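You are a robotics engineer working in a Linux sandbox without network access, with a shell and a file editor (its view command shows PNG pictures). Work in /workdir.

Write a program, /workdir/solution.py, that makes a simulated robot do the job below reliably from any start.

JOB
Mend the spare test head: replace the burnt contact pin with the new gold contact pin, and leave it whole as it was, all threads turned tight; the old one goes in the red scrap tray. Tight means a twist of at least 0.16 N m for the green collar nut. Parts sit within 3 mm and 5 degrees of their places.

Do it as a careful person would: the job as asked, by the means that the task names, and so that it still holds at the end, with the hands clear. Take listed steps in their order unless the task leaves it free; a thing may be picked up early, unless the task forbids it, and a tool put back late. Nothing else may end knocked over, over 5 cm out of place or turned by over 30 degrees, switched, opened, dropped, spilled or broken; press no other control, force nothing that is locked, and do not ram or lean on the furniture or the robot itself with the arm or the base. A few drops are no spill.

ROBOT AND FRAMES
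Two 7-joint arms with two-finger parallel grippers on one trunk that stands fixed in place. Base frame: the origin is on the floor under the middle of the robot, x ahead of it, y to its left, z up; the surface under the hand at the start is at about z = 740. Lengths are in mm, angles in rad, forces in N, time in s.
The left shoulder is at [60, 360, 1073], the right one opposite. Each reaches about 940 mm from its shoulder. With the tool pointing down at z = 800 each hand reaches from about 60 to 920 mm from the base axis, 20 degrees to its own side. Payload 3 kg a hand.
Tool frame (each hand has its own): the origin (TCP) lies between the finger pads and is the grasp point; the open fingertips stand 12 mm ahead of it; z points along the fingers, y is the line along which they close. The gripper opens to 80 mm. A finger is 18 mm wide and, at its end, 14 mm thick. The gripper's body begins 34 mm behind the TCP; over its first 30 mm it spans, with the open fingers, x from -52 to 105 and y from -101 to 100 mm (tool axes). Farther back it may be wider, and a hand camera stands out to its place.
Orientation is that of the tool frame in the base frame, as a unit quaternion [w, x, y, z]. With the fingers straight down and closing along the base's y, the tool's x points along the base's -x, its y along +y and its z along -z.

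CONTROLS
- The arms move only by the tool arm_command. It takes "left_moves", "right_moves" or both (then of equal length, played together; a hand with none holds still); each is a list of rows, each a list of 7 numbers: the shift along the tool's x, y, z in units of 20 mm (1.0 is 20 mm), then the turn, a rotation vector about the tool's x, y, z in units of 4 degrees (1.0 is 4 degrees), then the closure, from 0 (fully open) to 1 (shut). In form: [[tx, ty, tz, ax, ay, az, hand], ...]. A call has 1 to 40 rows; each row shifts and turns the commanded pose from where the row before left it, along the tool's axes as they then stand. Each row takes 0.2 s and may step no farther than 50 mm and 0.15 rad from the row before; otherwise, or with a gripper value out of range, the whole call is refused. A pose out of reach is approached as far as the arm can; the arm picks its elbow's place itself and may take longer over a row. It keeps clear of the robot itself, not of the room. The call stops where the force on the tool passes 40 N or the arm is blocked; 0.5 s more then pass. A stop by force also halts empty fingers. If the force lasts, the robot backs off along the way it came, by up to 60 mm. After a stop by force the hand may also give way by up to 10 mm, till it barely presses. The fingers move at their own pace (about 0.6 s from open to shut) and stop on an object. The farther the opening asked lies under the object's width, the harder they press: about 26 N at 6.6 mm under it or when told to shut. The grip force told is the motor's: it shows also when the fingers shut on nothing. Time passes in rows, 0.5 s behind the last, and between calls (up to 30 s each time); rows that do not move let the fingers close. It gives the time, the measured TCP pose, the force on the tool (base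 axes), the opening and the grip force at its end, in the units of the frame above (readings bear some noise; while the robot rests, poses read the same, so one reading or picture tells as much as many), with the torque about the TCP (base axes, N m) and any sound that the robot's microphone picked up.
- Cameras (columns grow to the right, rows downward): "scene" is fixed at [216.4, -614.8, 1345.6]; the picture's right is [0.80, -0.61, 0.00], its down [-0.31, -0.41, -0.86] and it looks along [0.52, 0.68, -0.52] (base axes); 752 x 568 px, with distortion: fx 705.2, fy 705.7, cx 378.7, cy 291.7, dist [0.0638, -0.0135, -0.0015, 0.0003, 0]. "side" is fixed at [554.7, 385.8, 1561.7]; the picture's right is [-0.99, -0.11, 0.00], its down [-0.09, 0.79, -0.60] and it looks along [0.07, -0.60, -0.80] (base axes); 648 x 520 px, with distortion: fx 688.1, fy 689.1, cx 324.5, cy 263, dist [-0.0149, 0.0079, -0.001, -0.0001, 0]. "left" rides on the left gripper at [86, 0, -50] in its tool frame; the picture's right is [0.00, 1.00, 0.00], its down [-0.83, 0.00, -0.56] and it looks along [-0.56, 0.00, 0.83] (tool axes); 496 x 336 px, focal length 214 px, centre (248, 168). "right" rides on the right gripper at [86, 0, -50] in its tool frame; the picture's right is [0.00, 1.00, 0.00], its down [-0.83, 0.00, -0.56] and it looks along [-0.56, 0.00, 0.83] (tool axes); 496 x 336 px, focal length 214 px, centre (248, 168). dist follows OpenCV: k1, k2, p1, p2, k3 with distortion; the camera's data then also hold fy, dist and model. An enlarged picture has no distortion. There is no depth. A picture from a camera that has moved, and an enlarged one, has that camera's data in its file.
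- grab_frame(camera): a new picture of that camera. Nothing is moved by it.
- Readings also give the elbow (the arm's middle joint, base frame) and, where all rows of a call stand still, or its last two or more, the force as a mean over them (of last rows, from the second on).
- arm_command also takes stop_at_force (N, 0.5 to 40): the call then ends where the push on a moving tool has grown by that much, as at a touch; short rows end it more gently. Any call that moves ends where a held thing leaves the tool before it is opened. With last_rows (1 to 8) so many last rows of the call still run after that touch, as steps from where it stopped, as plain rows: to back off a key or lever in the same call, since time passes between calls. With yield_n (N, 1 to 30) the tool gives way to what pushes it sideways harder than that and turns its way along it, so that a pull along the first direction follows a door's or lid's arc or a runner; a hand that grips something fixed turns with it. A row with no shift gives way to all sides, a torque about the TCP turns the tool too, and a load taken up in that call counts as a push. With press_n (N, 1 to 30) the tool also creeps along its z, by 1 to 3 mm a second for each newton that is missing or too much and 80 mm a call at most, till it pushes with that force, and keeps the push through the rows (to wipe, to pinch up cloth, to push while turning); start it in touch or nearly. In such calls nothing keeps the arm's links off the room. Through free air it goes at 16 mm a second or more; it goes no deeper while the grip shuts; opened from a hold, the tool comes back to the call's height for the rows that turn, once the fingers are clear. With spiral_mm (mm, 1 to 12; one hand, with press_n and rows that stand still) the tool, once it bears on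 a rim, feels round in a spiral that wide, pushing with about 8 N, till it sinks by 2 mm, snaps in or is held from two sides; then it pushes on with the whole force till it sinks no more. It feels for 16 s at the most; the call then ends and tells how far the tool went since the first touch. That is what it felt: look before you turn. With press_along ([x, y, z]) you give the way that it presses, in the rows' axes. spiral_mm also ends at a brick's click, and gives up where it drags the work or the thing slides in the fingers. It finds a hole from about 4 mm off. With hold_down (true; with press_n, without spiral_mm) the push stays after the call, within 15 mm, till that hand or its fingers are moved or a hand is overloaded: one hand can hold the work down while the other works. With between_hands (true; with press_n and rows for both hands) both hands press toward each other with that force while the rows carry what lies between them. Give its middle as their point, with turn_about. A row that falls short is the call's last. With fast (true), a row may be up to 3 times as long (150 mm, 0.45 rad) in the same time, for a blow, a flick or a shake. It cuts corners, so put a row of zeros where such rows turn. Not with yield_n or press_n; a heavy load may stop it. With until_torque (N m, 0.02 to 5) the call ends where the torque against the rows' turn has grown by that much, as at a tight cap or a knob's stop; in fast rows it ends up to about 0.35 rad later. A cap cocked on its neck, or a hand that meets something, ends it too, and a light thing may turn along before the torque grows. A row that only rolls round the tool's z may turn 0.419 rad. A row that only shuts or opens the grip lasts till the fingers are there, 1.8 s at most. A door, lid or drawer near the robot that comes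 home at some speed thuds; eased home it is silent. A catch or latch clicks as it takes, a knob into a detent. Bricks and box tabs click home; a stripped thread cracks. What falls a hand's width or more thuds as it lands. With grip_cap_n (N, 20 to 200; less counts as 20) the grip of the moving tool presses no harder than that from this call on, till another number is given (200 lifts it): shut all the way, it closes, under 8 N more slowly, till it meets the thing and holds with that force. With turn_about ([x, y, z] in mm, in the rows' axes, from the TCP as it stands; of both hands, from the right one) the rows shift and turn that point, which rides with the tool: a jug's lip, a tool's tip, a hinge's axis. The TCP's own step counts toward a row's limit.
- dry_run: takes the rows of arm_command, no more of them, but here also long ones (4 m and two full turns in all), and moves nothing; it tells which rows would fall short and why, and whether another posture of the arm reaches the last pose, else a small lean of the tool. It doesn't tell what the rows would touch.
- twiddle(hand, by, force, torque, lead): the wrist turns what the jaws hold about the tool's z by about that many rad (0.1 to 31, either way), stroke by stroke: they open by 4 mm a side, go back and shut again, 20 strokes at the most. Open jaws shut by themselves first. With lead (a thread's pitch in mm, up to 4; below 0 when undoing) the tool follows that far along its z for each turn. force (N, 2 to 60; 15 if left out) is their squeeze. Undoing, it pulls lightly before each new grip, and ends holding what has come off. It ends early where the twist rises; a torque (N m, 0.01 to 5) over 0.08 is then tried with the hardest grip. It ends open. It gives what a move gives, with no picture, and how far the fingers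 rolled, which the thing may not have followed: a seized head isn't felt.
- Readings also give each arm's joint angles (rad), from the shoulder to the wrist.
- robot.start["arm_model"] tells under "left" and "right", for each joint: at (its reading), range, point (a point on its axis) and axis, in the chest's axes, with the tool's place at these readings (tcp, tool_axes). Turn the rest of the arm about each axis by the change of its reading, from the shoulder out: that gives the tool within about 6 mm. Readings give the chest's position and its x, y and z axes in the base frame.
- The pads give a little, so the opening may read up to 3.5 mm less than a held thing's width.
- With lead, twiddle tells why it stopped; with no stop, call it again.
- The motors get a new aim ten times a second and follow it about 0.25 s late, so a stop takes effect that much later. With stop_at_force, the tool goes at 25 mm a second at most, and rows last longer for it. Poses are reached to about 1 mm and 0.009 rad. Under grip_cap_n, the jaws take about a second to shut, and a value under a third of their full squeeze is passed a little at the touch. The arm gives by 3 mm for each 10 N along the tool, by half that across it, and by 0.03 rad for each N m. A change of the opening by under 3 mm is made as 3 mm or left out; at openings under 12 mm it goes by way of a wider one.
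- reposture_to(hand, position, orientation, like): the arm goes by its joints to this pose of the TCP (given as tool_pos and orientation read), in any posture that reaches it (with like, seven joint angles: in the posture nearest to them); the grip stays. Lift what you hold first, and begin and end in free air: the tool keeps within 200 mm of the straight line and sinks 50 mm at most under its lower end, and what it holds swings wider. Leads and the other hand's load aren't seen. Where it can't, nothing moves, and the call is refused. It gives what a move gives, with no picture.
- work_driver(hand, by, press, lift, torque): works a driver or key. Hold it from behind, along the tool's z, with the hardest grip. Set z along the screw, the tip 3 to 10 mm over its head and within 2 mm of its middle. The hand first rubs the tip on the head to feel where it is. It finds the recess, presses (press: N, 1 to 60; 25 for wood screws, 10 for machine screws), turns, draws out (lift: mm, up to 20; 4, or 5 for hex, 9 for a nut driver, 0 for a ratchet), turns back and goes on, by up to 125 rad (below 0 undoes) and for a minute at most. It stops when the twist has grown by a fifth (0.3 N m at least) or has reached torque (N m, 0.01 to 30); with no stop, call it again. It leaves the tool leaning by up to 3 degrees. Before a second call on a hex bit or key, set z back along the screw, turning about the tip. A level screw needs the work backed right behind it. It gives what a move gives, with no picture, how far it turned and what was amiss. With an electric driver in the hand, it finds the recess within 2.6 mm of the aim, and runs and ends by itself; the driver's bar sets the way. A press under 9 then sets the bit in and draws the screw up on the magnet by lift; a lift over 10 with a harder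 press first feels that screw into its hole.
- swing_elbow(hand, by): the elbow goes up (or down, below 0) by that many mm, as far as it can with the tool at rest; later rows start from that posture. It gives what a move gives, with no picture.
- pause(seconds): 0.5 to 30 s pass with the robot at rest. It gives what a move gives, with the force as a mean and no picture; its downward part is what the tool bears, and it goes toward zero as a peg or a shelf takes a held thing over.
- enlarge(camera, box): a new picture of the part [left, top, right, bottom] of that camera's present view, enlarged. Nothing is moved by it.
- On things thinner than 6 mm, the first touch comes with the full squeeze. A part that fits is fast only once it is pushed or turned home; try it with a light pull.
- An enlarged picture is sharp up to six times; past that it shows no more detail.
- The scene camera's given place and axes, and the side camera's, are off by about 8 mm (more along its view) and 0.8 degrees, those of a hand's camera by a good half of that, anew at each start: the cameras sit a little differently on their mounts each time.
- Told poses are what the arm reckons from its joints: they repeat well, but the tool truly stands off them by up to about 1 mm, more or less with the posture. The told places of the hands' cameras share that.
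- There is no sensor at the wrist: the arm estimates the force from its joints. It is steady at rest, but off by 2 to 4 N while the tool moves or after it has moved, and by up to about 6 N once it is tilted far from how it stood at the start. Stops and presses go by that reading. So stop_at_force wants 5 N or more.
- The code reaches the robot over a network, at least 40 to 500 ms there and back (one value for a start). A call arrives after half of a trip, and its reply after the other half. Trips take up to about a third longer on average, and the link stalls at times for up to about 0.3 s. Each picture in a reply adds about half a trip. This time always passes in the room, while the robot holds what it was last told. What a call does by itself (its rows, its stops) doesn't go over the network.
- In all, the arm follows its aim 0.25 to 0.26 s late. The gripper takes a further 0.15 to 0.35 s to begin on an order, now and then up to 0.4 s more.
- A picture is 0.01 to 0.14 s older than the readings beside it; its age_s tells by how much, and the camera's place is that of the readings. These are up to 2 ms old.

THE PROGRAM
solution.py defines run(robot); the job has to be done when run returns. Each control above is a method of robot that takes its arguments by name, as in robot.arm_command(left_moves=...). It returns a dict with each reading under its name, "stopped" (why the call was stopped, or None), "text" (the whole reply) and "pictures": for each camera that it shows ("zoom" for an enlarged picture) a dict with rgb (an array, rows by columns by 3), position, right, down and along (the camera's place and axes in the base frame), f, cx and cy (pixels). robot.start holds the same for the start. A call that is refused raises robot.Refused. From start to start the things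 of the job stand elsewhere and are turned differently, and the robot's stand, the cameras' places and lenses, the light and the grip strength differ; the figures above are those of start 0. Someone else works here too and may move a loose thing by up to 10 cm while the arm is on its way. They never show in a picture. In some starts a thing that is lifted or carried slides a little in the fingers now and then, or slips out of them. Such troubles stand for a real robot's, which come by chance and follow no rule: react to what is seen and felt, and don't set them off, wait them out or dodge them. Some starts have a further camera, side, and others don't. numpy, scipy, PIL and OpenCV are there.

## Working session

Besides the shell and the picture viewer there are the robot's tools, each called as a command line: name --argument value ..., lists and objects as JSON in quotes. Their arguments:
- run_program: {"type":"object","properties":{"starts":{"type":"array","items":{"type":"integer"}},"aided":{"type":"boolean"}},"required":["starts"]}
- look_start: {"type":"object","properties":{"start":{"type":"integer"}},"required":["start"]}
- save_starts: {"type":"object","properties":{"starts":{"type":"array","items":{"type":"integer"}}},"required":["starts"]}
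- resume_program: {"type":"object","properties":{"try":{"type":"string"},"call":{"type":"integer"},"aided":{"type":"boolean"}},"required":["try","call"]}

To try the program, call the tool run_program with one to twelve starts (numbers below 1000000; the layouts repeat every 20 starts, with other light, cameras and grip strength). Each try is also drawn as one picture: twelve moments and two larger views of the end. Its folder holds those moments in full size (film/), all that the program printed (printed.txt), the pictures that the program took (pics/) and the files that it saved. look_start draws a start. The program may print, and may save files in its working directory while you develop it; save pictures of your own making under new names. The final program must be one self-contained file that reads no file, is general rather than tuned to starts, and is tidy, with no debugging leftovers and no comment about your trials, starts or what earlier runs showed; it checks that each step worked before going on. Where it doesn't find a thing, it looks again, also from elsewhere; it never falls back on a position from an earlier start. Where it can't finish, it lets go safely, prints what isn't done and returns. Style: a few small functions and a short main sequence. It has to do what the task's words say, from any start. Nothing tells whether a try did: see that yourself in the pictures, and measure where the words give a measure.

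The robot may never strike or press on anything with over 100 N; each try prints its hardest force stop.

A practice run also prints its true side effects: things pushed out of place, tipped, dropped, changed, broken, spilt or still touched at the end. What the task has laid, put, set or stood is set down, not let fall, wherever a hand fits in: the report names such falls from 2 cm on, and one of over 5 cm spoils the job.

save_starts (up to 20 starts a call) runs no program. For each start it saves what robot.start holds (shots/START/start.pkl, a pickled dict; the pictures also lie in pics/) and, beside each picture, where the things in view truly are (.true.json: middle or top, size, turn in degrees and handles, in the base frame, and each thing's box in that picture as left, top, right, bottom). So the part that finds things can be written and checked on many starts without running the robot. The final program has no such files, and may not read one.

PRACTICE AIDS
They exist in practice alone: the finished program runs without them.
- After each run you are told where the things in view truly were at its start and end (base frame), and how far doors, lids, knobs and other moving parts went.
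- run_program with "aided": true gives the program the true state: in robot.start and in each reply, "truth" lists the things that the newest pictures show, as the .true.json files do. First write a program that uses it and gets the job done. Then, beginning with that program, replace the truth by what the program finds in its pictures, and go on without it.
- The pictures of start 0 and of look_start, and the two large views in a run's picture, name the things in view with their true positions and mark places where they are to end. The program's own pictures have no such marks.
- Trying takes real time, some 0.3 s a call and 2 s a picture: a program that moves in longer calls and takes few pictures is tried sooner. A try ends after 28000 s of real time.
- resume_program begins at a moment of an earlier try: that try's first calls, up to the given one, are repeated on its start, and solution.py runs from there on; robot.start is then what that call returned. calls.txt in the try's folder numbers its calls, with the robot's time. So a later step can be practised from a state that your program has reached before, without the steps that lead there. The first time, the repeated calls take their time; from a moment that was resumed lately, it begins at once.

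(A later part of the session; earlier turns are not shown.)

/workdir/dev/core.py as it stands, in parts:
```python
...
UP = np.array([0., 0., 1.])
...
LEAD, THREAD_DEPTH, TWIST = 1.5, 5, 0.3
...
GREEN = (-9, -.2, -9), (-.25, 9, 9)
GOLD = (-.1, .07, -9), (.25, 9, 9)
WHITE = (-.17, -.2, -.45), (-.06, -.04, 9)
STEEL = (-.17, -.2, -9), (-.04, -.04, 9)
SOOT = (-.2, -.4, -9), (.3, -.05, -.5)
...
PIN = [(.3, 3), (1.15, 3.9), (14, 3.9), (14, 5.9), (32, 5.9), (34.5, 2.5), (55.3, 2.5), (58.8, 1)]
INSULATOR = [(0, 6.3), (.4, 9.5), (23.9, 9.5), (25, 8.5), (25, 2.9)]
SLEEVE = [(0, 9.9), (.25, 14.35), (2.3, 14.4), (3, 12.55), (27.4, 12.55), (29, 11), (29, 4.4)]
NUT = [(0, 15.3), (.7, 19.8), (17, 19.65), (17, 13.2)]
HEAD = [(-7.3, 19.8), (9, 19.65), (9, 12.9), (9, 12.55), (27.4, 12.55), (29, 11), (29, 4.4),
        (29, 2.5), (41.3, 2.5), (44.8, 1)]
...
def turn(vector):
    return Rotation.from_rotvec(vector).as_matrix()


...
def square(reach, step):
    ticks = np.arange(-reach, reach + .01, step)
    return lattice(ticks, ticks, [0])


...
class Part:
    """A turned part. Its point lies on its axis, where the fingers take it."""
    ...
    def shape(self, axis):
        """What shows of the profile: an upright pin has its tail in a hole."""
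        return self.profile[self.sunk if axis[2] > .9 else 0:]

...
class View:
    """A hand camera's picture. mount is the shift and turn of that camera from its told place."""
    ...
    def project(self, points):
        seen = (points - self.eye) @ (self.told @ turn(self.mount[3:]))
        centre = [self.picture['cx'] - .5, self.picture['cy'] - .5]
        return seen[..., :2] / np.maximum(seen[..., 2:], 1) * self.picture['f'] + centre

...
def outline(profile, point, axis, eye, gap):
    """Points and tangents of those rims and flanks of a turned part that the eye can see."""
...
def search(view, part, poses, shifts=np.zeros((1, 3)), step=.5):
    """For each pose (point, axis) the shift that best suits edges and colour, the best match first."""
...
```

```bash
cd /workdir; head -60 runs/016_start2/printed.txt | cut -c1-210; echo; head -70 runs/016_start6/printed.txt | cut -c1-210
cat > dev/show.py <<'E'
import sys,pickle,cv2,numpy as np
D=pickle.load(open(sys.argv[1]+'/data.pkl','rb')); L=D['log']; ids=[]
for a in sys.argv[2].split(','):
    if a=='all': ids+=range(len(L))
    elif '-' in a: i,j=a.split('-'); ids+=range(int(i),min(int(j)+1,len(L)))
    else: ids.append(int(a))
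w=int(sys.argv[3]) if len(sys.argv)>3 else 496; cols=min(len(ids),1984//w); t=[]
for i in ids:
    d=L[i]; im=cv2.resize(d['pic']['rgb'],(w,w*336//496),interpolation=cv2.INTER_AREA); cv2.putText(im,f"{i} {d['side'][0]} {d['tag']}",(2,12),0,0.45,(255,255,0),1); t.append(im)
while len(t)%cols: t.append(t[0]*0)
cv2.imwrite('/tmp/a.png',np.vstack([np.hstack(t[k:k+cols]) for k in range(0,len(t),cols)])[...,::-1])
E
python dev/show.py runs/016_start2 53-60
```

```text
   4.4 #2 find_head test head: [599.5 -10.  802. ] [0.6] tint [ 10.  14. 465.]
  21.9 #8 calibrate test head: [599.8  -9.  802. ] [ 0.2 -0.7 11. ] [-0.2  0.2 -0.4] [0.61, 0.74, 0.73, 0.68, 0.7, 0.61, 0.74, 0.75, 0.68, 0.7, 0.61, 0.74] mid [599.8  -9.  809.2] tilt 0.0 | err [-0.2  1.  -7.8
  29.4 #11 triangulate gold pin: False [0.6, 0.31, 0.62] mid [663.8 107.  772.2] tilt 0.0 | err [ 2.8 -0.  -2.8] true tilt 0
  31.6 #12 triangulate gold pin: False [0.0, -0.02, 0.0] mid [643.8 111.  772.3] tilt 180.0 | err [-17.2   4.   -2.7] true tilt 0
  48.1 #17 triangulate gold pin: True [0.63, 0.54, 0.61] mid [661.7 107.4 774.4] tilt 0.0 | err [ 0.7  0.4 -0.6] true tilt 0
  48.1 #17 seek gold pin: mid [661.7 107.4 774.4] tilt 0.0 | err [ 0.7  0.4 -0.6] true tilt 0
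  56.0 #19 find_head test head: [598.  -7. 802.] [0.61] tint [ 13.  13. 481.]
  73.2 #25 calibrate test head: [599.9  -9.4 802. ] [-3.5  3.3 -1.8] [0.3 0.2 0. ] [0.71, 0.64, 0.69, 0.65, 0.66, 0.71, 0.64, 0.7, 0.64, 0.66, 0.7, 0.66] mid [599.9  -9.4 809.2] tilt 0.0 | err [-0.1  0.6 -7.8] 
  75.5 #26 confirm collar nut: True [0.58] mid [599.7  -9.5 802.5] tilt 0.0 | err [-0.3  0.5 -0.5] true tilt 0
  75.5 #27 plan collar nut: right grasp [599.7  -9.5 813.5] [0. 0.] end [0. 0.] spot <<run_path>.Part object at 0x7f03a45d2ad0> dry 1
  79.6 #28 confirm collar nut: True [0.53] mid [600.   -9.2 802.5] tilt 0.0 | err [-0.   0.8 -0.5] true tilt 0
      twiddle -31 t 158.9 [599.8, -9.8, 817.7] w 60.3 rolled  -17.104 strokes: 6
      twiddle -31 t 178.1 [599.8, -9.9, 823.4] w 38.4 rolled  -2.967 strokes: 2 stopped: it has come off its thread and is still held
 180.9 #28 pick collar nut: w 38.2 hold [0. 0. 0.]
 189.9 #30 inspect collar nut: [0.76] hold [-0.5  0.7 -0.2] axis [  0.3   0.7 -57.3] mid [459.8 -79.5 879.4] tilt 0.9 | err [-0.2  0.5 -0.6] true tilt 1
      stop 200.2 [460.0, -80.3, 759.2] F [-1.3, -0.7, 1.2] w 38.2 stopped in row 12 (right hand): the force on the tool changed by as much as was asked; the 
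 205.8 #31 lower collar nut: [460.5 -79.6 759.4]
 207.0 #32 confirm collar nut: True [0.85] mid [460.  -79.8 748.4] tilt 0.0 | err [-1.   0.2 -0.6] true tilt 0
 209.7 #34 confirm nose sleeve: True [0.56] mid [599.7  -9.4 816.5] tilt 0.0 | err [-0.3  0.6 -0.5] true tilt 0
 209.7 #35 plan nose sleeve: right grasp [599.7  -9.4 823. ] [0. 0.] end [0. 0.] spot <<run_path>.Part object at 0x7f03a45d1810> dry 2
 213.7 #36 confirm nose sleeve: True [0.55] mid [599.9  -9.3 816.5] tilt 0.0 | err [-0.1  0.7 -0.5] true tilt 0
 226.8 #36 pick nose sleeve: w 24.8 hold [-0.3  0.7 -0.4]
 230.6 #38 inspect nose sleeve: [0.7] hold [-0.4  0.6 -0.5] axis [ -0.6  -0.2 -57.3] mid [ 427.4 -148.5  884. ] tilt 0.6 | err [ 0.4  0.5 -0. ] true tilt 0
      stop 241.0 [427.9, -148.5, 760.7] F [-1.0, -0.3, 1.7] w 24.8 stopped in row 13 (right hand): the force on the tool changed by as much as was asked; the 
 246.7 #39 lower nose sleeve: [ 428.3 -147.9  761.2]
 247.8 #40 confirm nose sleeve: True [0.77] mid [ 428.3 -148.   754.7] tilt 0.0 | err [ 0.3 -0.  -0.3] true tilt 0
 250.8 #42 confirm insulator: True [0.68] mid [599.9  -9.1 814.5] tilt 0.0 | err [-0.1  0.9 -0.5] true tilt 0
 250.8 #43 plan insulator: right grasp [599.9  -9.1 822. ] [0. 0.] end [0. 0.] spot <<run_path>.Part object at 0x7f03a457b950> dry 3
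 254.8 #44 confirm insulator: True [0.6] mid [599.8  -9.2 814.5] tilt 0.0 | err [-0.2  0.8 -0.5] true tilt 0
 267.9 #44 pick insulator: w 18.3 hold [0.7 0.5 0.5]
 271.8 #46 inspect insulator: [0.56] hold [0.3 0.4 0.7] axis [ -0.1   0.1 -57.3] mid [460.2  -3.1 881.4] tilt 0.2 | err [ 0.2  0.9 -0.6] true tilt 0
      stop 273.9 [459.9, -4.3, 806.3] F [-2.5, 0.1, -0.5] w 0.0 stopped in row 6 (right hand): the held thing left the tool; the commanded pose is now the 
Trying again: the insulator slipped out of the fingers.
 278.6 #47 confirm insulator: False [0.02] mid [599.8  -9.2 814.5] tilt 0.0 | err [139.8  -4.2  61.5] true tilt 0
 284.9 #50 triangulate insulator: False [0.25, 0.36, 0.17] mid [621.8  -3.7 752.5] tilt 90.0 | err [161.8   1.3  -0.5] true tilt 0
 287.2 #51 triangulate insulator: True [0.51, 0.53, 0.52] mid [615.2   9.6 773.6] tilt 89.3 | err [155.2  14.6  20.6] true tilt 0
 287.2 #51 seek insulator: mid [615.2   9.6 773.6] tilt 89.3 | err [155.2  14.6  20.6] true tilt 0
 289.2 #52 confirm insulator: True [0.4] mid [616.    9.3 773.6] tilt 89.3 | err [156.   14.3  20.6] true tilt 0
 291.2 #54 confirm burnt pin: True [0.78] mid [599.7  -8.8 817.5] tilt 0.0 | err [-0.3  1.2  0.5] true tilt 0
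 291.2 #55 plan burnt pin: right grasp [599.7  -8.8 818. ] [ 0. 15.] end [ 0. 55.] spot <<run_path>.Part object at 0x7f03a457ba80> dry 4
 295.9 #56 confirm burnt pin: True [0.72] mid [599.3  -9.  817.5] tilt 0.0 | err [-0.7  1.   0.5] true tilt 0
 309.4 #56 pick burnt pin: w 10.9 hold [ 0.1 -0.1  0.1]
 314.0 #58 inspect burnt pin: [0.59] hold [-0.9  0.5  0.5] axis [-15.6   0.4 -55.1] mid [ 609.3 -227.3  916.2] tilt 56.1 | err [0.3 0.7 0.2] true tilt 56
Trying again: the place for the burnt pin has changed.
 325.3 #61 inspect burnt pin: [0.59] hold [-1.6  0.6  0.6] axis [-16.1   0.2 -55. ] mid [ 609.7 -228.9  915.2] tilt 55.9 | err [ 0.7  1.1 -0.8] true tilt 55
Trying again: the place for the burnt pin has changed.
 336.2 #64 inspect burnt pin: [0.6] hold [-2.4 -0.   0.7] axis [-16.3   0.  -54.9] mid [ 609.4 -227.8  914.5] tilt 55.2 | err [ 0.4  0.2 -0.5] true tilt 54
Trying again: the place for the burnt pin has changed.
 347.2 #67 inspect burnt pin: [0.61] hold [-2.5  0.8  1.2] axis [-16.5   0.1 -54.9] mid [ 609.5 -227.4  912.8] tilt 55.4 | err [ 0.5  0.6 -1.2] true tilt 54
Trying again: the place for the burnt pin has changed.
 358.2 #70 inspect burnt pin: [0.62] hold [-3.   0.7  1.4] axis [-16.9   0.1 -54.8] mid [ 608.8 -228.9  913.4] tilt 55.2 | err [ 0.8  0.1 -1.6] true tilt 53
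Trying again: the place for the burnt pin has changed.
 369.1 #73 inspect burnt pin: [0.61] hold [-3.1  0.9  1.5] axis [-16.9   0.1 -54.7] mid [ 609.5 -227.7  912.9] tilt 55.2 | err [ 1.5  0.3 -2.1] true tilt 53
Trying again: the place for the burnt pin has changed.
 379.9 #76 inspect burnt pin: [0.57] hold [-4.2  0.8  3.1] axis [-14.9   0.2 -55.3] mid [ 610.7 -228.3  910.7] tilt 53.1 | err [ 0.7  0.7 -2.3] true tilt 51
Trying again: the place for the burnt pin has changed.
 391.0 #79 inspect burnt pin: [0.61] hold [-4.2  1.1  3.1] axis [-14.6   0.4 -55.4] mid [ 608.9 -227.5  912.5] tilt 54.4 | err [ 0.9  0.5 -2.5] true tilt 52
Trying again: the place for the burnt pin has changed.
 402.3 #82 inspect burnt pin: [0.61] hold [-4.2  0.9  3.2] axis [-14.6   0.3 -55.4] mid [ 609.7 -228.   912.3] tilt 54.9 | err [ 0.7  1.  -1.7] true tilt 53
Trying again: the place for the burnt pin has changed.

   4.7 #2 find_head test head: [755.  -65.5 802. ] [0.68] tint [ 16.  19. 476.]
  24.2 #8 calibrate test head: [749.7 -61.  802. ] [ 2.7 -2.9 -4.2] [ 0.3  0.4 -0.8] [0.69, 0.71, 0.69, 0.72, 0.71, 0.69, 0.71, 0.71, 0.73, 0.7, 0.69, 0.72] mid [749.7 -61.  809.2] tilt 0.0 | err [-0.3 -1.  -7.
  32.0 #11 triangulate gold pin: False [0.57, 0.33, 0.64] mid [771.7 119.  772.2] tilt 0.0 | err [ 2.7 -1.  -2.8] true tilt 0
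 163.2 #43 triangulate gold pin: True [0.62, 0.47, 0.65] mid [767.7 118.4 774.7] tilt 0.0 | err [-1.3 -1.6 -0.3] true tilt 0
 163.2 #43 seek gold pin: mid [767.7 118.4 774.7] tilt 0.0 | err [-1.3 -1.6 -0.3] true tilt 0
 171.7 #45 find_head test head: [733.  -52.5 802. ] [0.57] tint [ 14.  17. 484.]
 191.3 #51 calibrate test head: [749.6 -60.6 802. ] [-4.9  3.  -7.5] [-0.5 -0.4 -0.9] [0.73, 0.67, 0.69, 0.68, 0.66, 0.73, 0.67, 0.69, 0.68, 0.65, 0.72, 0.68] mid [749.6 -60.6 809.2] tilt 0.0 | err [-0.4 -0.6 -
 194.0 #52 confirm collar nut: True [0.56] mid [749.8 -60.9 802.5] tilt 0.0 | err [-0.2 -0.9 -0.5] true tilt 0
 194.0 #53 plan collar nut: right grasp [749.8 -60.9 813.5] [0. 0.] end [0. 0.] spot <<run_path>.Part object at 0x7f1cdf9f16d0> dry 1
 198.1 #54 confirm collar nut: True [0.53] mid [749.9 -61.2 802.5] tilt 0.0 | err [-0.1 -1.2 -0.5] true tilt 0
      twiddle -31 t 280.6 [749.6, -60.1, 817.4] w 60.3 rolled  -16.581 strokes: 6
      twiddle -31 t 300.2 [749.6, -59.8, 823.2] w 39.3 rolled  -3.142 strokes: 2 stopped: it has come off its thread and is still held
 303.1 #54 pick collar nut: w 39.0 hold [0. 0. 0.]
 311.8 #56 inspect collar nut: [0.74] hold [-0.7 -0.9  0.1] axis [  0.1   0.2 -57.3] mid [ 608.  -133.6  878.6] tilt 0.7 | err [ 0.  -1.6 -0.4] true tilt 1
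      stop 322.9 [607.3, -130.3, 760.1] F [-0.2, 0.4, 0.6] w 39.0 stopped in row 13 (right hand): the force on the tool changed by as much as was asked; the 
 328.7 #57 lower collar nut: [ 608.  -131.2  760. ]
 330.4 #58 confirm collar nut: True [0.84] mid [ 607.2 -131.6  749. ] tilt 0.0 | err [ 0.2 -0.6 -0. ] true tilt 0
 333.3 #60 confirm nose sleeve: True [0.53] mid [749.8 -61.4 816.5] tilt 0.0 | err [-0.2 -0.4 -0.5] true tilt 0
 333.3 #61 plan nose sleeve: right grasp [749.8 -61.4 823. ] [0. 0.] end [0. 0.] spot <<run_path>.Part object at 0x7f1cdf9f1810> dry 2
 337.9 #62 confirm nose sleeve: True [0.58] mid [750.1 -61.5 816.5] tilt 0.0 | err [ 0.1 -0.5 -0.5] true tilt 0
 351.4 #62 pick nose sleeve: w 24.7 hold [ 0.2 -0.2  0.4]
 355.4 #64 inspect nose sleeve: [0.64] hold [ 0.1 -0.6  0.6] axis [  0.2   0.  -57.3] mid [608.3 -56.9 883.1] tilt 0.3 | err [ 0.3 -0.9 -0.9] true tilt 0
      stop 366.8 [608.3, -55.4, 761.5] F [-1.3, 0.6, 0.7] w 24.7 stopped in row 15 (right hand): the force on the tool changed by as much as was asked; the 
 372.6 #65 lower nose sleeve: [608.2 -56.  760.9]
 373.8 #66 confirm nose sleeve: True [0.72] mid [607.7 -56.1 754.4] tilt 0.0 | err [-0.3 -1.1 -0.6] true tilt 0
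 376.9 #68 confirm insulator: True [0.71] mid [749.6 -61.5 814.5] tilt 0.0 | err [-0.4 -0.5 -0.5] true tilt 0
 376.9 #69 plan insulator: right grasp [749.6 -61.5 822. ] [0. 0.] end [0. 0.] spot <<run_path>.Part object at 0x7f1cdf997950> dry 3
 381.6 #70 confirm insulator: True [0.68] mid [750.  -61.5 814.5] tilt 0.0 | err [-0.  -0.5 -0.5] true tilt 0
 395.3 #70 pick insulator: w 18.2 hold [ 0.7 -1.   0.4]
 399.4 #72 inspect insulator: [0.65] hold [-0.4 -1.2  0.7] axis [ -0.1  -0.3 -57.3] mid [ 557.  -196.   882.1] tilt 0.5 | err [ 1.  -1.  -0.9] true tilt 0
      stop 410.5 [556.5, -194.7, 760.2] F [-0.7, -2.7, 0.8] w 18.2 stopped in row 13 (right hand): the force on the tool changed by as much as was asked; the 
 416.1 #73 lower insulator: [ 556.9 -195.9  759.5]
 417.9 #74 confirm insulator: True [0.88] mid [ 555.9 -195.2  752. ] tilt 0.0 | err [ 0.9 -1.2 -1. ] true tilt 0
 421.3 #76 confirm burnt pin: True [0.78] mid [749.6 -61.1 817.5] tilt 0.0 | err [-0.4 -1.1  0.5] true tilt 0
 421.3 #77 plan burnt pin: right grasp [749.6 -61.1 818. ] [ 0. 15.] end [90. 55.] spot <<run_path>.Part object at 0x7f1cdf997a80> dry 4
 426.7 #78 confirm burnt pin: True [0.7] mid [749.8 -61.7 817.5] tilt 0.0 | err [-0.2 -1.7  0.5] true tilt 0
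 440.8 #78 pick burnt pin: w 10.9 hold [0.5 0.2 0.5]
 447.3 #80 inspect burnt pin: [0.55] hold [-0.4  0.3  1.5] axis [-15.3  -0.2 -55.2] mid [ 760.6 -279.6  916.9] tilt 55.6 | err [-0.4 -0.6 -1.1] true tilt 55
Trying again: the place for the burnt pin has changed.
 462.2 #83 inspect burnt pin: [0.58] hold [-0.8  0.3  2.3] axis [-15.6   0.2 -55.1] mid [ 761.4 -279.2  915. ] tilt 55.8 | err [-0.6 -0.2 -2. ] true tilt 55
Trying again: the place for the burnt pin has changed.
 477.1 #86 inspect burnt pin: [0.56] hold [-0.7  0.8  2.3] axis [-15.8   0.4 -55.1] mid [ 761.7 -282.9  914.5] tilt 55.1 | err [-1.3  0.1 -1.5] true tilt 54
Trying again: the place for the burnt pin has changed.
 492.0 #89 inspect burnt pin: [0.56] hold [-1.   0.1  2.4] axis [-15.9   0.3 -55.1] mid [ 762.6 -280.   913.6] tilt 55.0 | err [-0.4  0.  -2.4] true tilt 54
Trying again: the place for the burnt pin has changed.
 507.0 #92 inspect burnt pin: [0.57] hold [-1.2  0.1  2.3] axis [-16.    0.3 -55. ] mid [ 762.2 -279.9  913.6] tilt 55.2 | err [-0.8  0.1 -2.4] true tilt 54
Trying again: the place for the burnt pin has changed.
 521.9 #95 inspect burnt pin: [0.57] hold [-1.3  0.4  2.7] axis [-16.1   0.3 -55. ] mid [ 761.6 -280.3  914.1] tilt 55.2 | err [-0.4 -0.3 -1.9] true tilt 54
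Trying again: the place for the burnt pin has changed.
 536.8 #98 inspect burnt pin: [0.57] hold [-1.2  0.6  2.4] axis [-16.3   0.4 -54.9] mid [ 761.2 -278.4  913.4] tilt 55.2 | err [-0.8 -0.4 -2.6] true tilt 53
Trying again: the place for the burnt pin has changed.
 551.8 #101 inspect burnt pin: [0.59] hold [-1.4  0.4  2.5] axis [-15.9   0.3 -55. ] mid [ 762.3 -279.5  913.4] tilt 54.9 | err [-0.7 -0.5 -2.6] true tilt 53
Trying again: the place for the burnt pin has changed.
 566.7 #104 inspect burnt pin: [0.59] hold [-1.6  0.2  2.6] axis [-15.9   0.3 -55. ] mid [ 761.6 -279.9  914.4] tilt 55.2 | err [-0.4  0.1 -2.6] true tilt 54
Trying again: the place for the burnt pin has changed.
 581.6 #107 inspect burnt pin: [0.6] hold [-1.3  0.4  2.4] axis [-16.1   0.4 -55. ] mid [ 762.4 -280.5  914.5] tilt 55.3 | err [-0.6 -0.5 -2.5] true tilt 54
Trying again: the place for the burnt pin has changed.
The test head is not mended: the burnt pin did not get to its place.
      stop 601.8 [639.8, -207.2, 770.6] F [-1.4, -0.1, -0.1] w 10.9 stopped in row 20 (right hand): the force on the tool changed by as much as was asked; the 
      ** truth burnt contact pin [640.0, -207.0, 769.0] -> [665.0, -206.0, 746.0] tilt 90
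```

View /tmp/a.png

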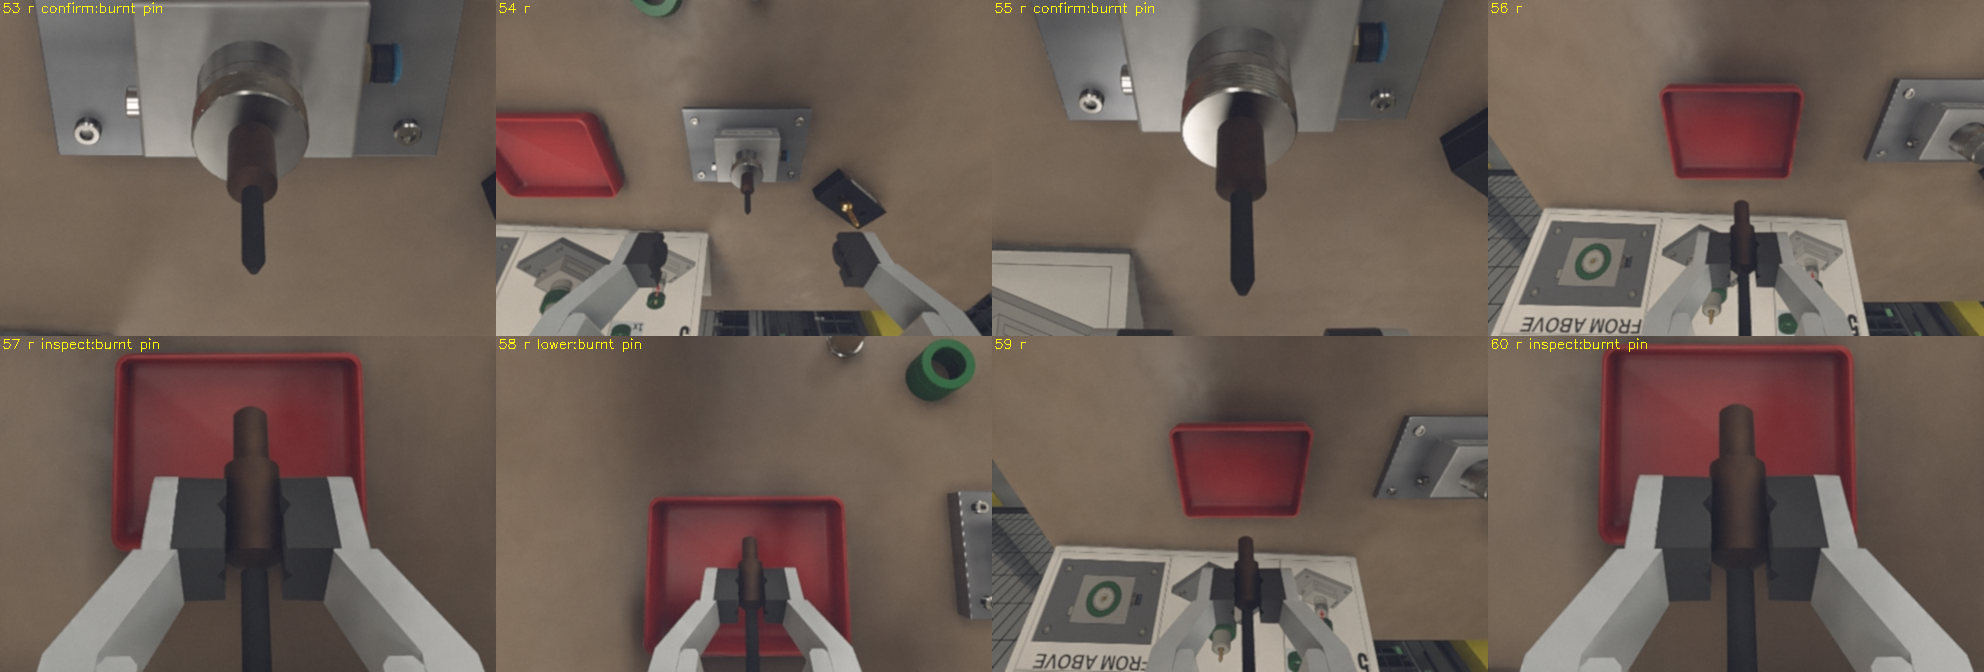

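```bash
cd /workdir; cat > dev/dv.py <<'E'
import sys,pickle,time; sys.path.insert(0,'dev')
from core import *
np.set_printoptions(precision=2,suppress=True,linewidth=200)
def parts():
    return {p.name:p for p in (Part('test head', GREEN, HEAD),Part('collar nut', GREEN, NUT, grip=19.5, seat=THREAD_DEPTH - 8),Part('nose sleeve', STEEL, SLEEVE, grip=21),Part('insulator', WHITE, INSULATOR, grip=20),Part('burnt pin', SOOT, PIN, grip=30, seat=-14, sunk=3),Part('gold pin', GOLD, PIN, grip=30, seat=-14, sunk=3))}
PARTS=parts()
def load(run): return pickle.load(open(f'runs/{run}/data.pkl','rb'))['log']
def view(d): return View(d['pic'],d['mount'].copy(),d['tint'])
def draw(v,prof,point,axis,k=1,im=None,text=''):
    im=cv2.resize(v.picture['rgb'],None,fx=k,fy=k,interpolation=cv2.INTER_CUBIC) if im is None else im
    if prof is not None:
        P,T=outline(prof,point,axis,v.eye,1.5)
        for p in (v.project(P)+.5)*k-.5: cv2.circle(im,tuple((p*16).astype(int).tolist()),12,(255,0,255),-1,cv2.LINE_AA,4)
    if text: cv2.putText(im,text,(2,12),0,0.45,(255,255,0),1)
    return im
def tile(t,cols,path='/tmp/a.png',w=None):
    t=[cv2.resize(i,(w,w*i.shape[0]//i.shape[1]),interpolation=cv2.INTER_AREA) if w else i for i in t]
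    while len(t)%cols: t.append(t[0]*0)
    cv2.imwrite(path,np.vstack([np.hstack(t[k:k+cols]) for k in range(0,len(t),cols)])[...,::-1])
E
cat > dev/t6.py <<'E'
from dv import *
L=load('016_start2'); p=PARTS['insulator']; t=[]
v=view(L[51]); 
best=search(v,p,[(np.array([615.,9.6,773.6]),turn(a*UP)[0]) for a in np.arange(0,6.3,.1)],square(9,.5))[0]; print(best)
for i in (48,50,51): t.append(draw(view(L[i]),p.profile,best[1],best[2],text=str(i)))
g=PARTS['gold pin']
for i in (8,9,10,15,16): t.append(draw(view(L[i]),g.shape(UP),np.array([661.,107.5,775.5]),UP,text=str(i)))
tile(t,4)
E
cd dev; cd ..; PYTHONPATH=dev python dev/t6.py
```

```text
Traceback (most recent call last):
  File "/workdir/dev/t6.py", line 1, in <module>
    from dv import *
  File "/workdir/dev/dv.py", line 2, in <module>
    from core import *
  File "/workdir/dev/core.py", line 8, in <module>
    import cv2
ModuleNotFoundError: No module named 'cv2'
```

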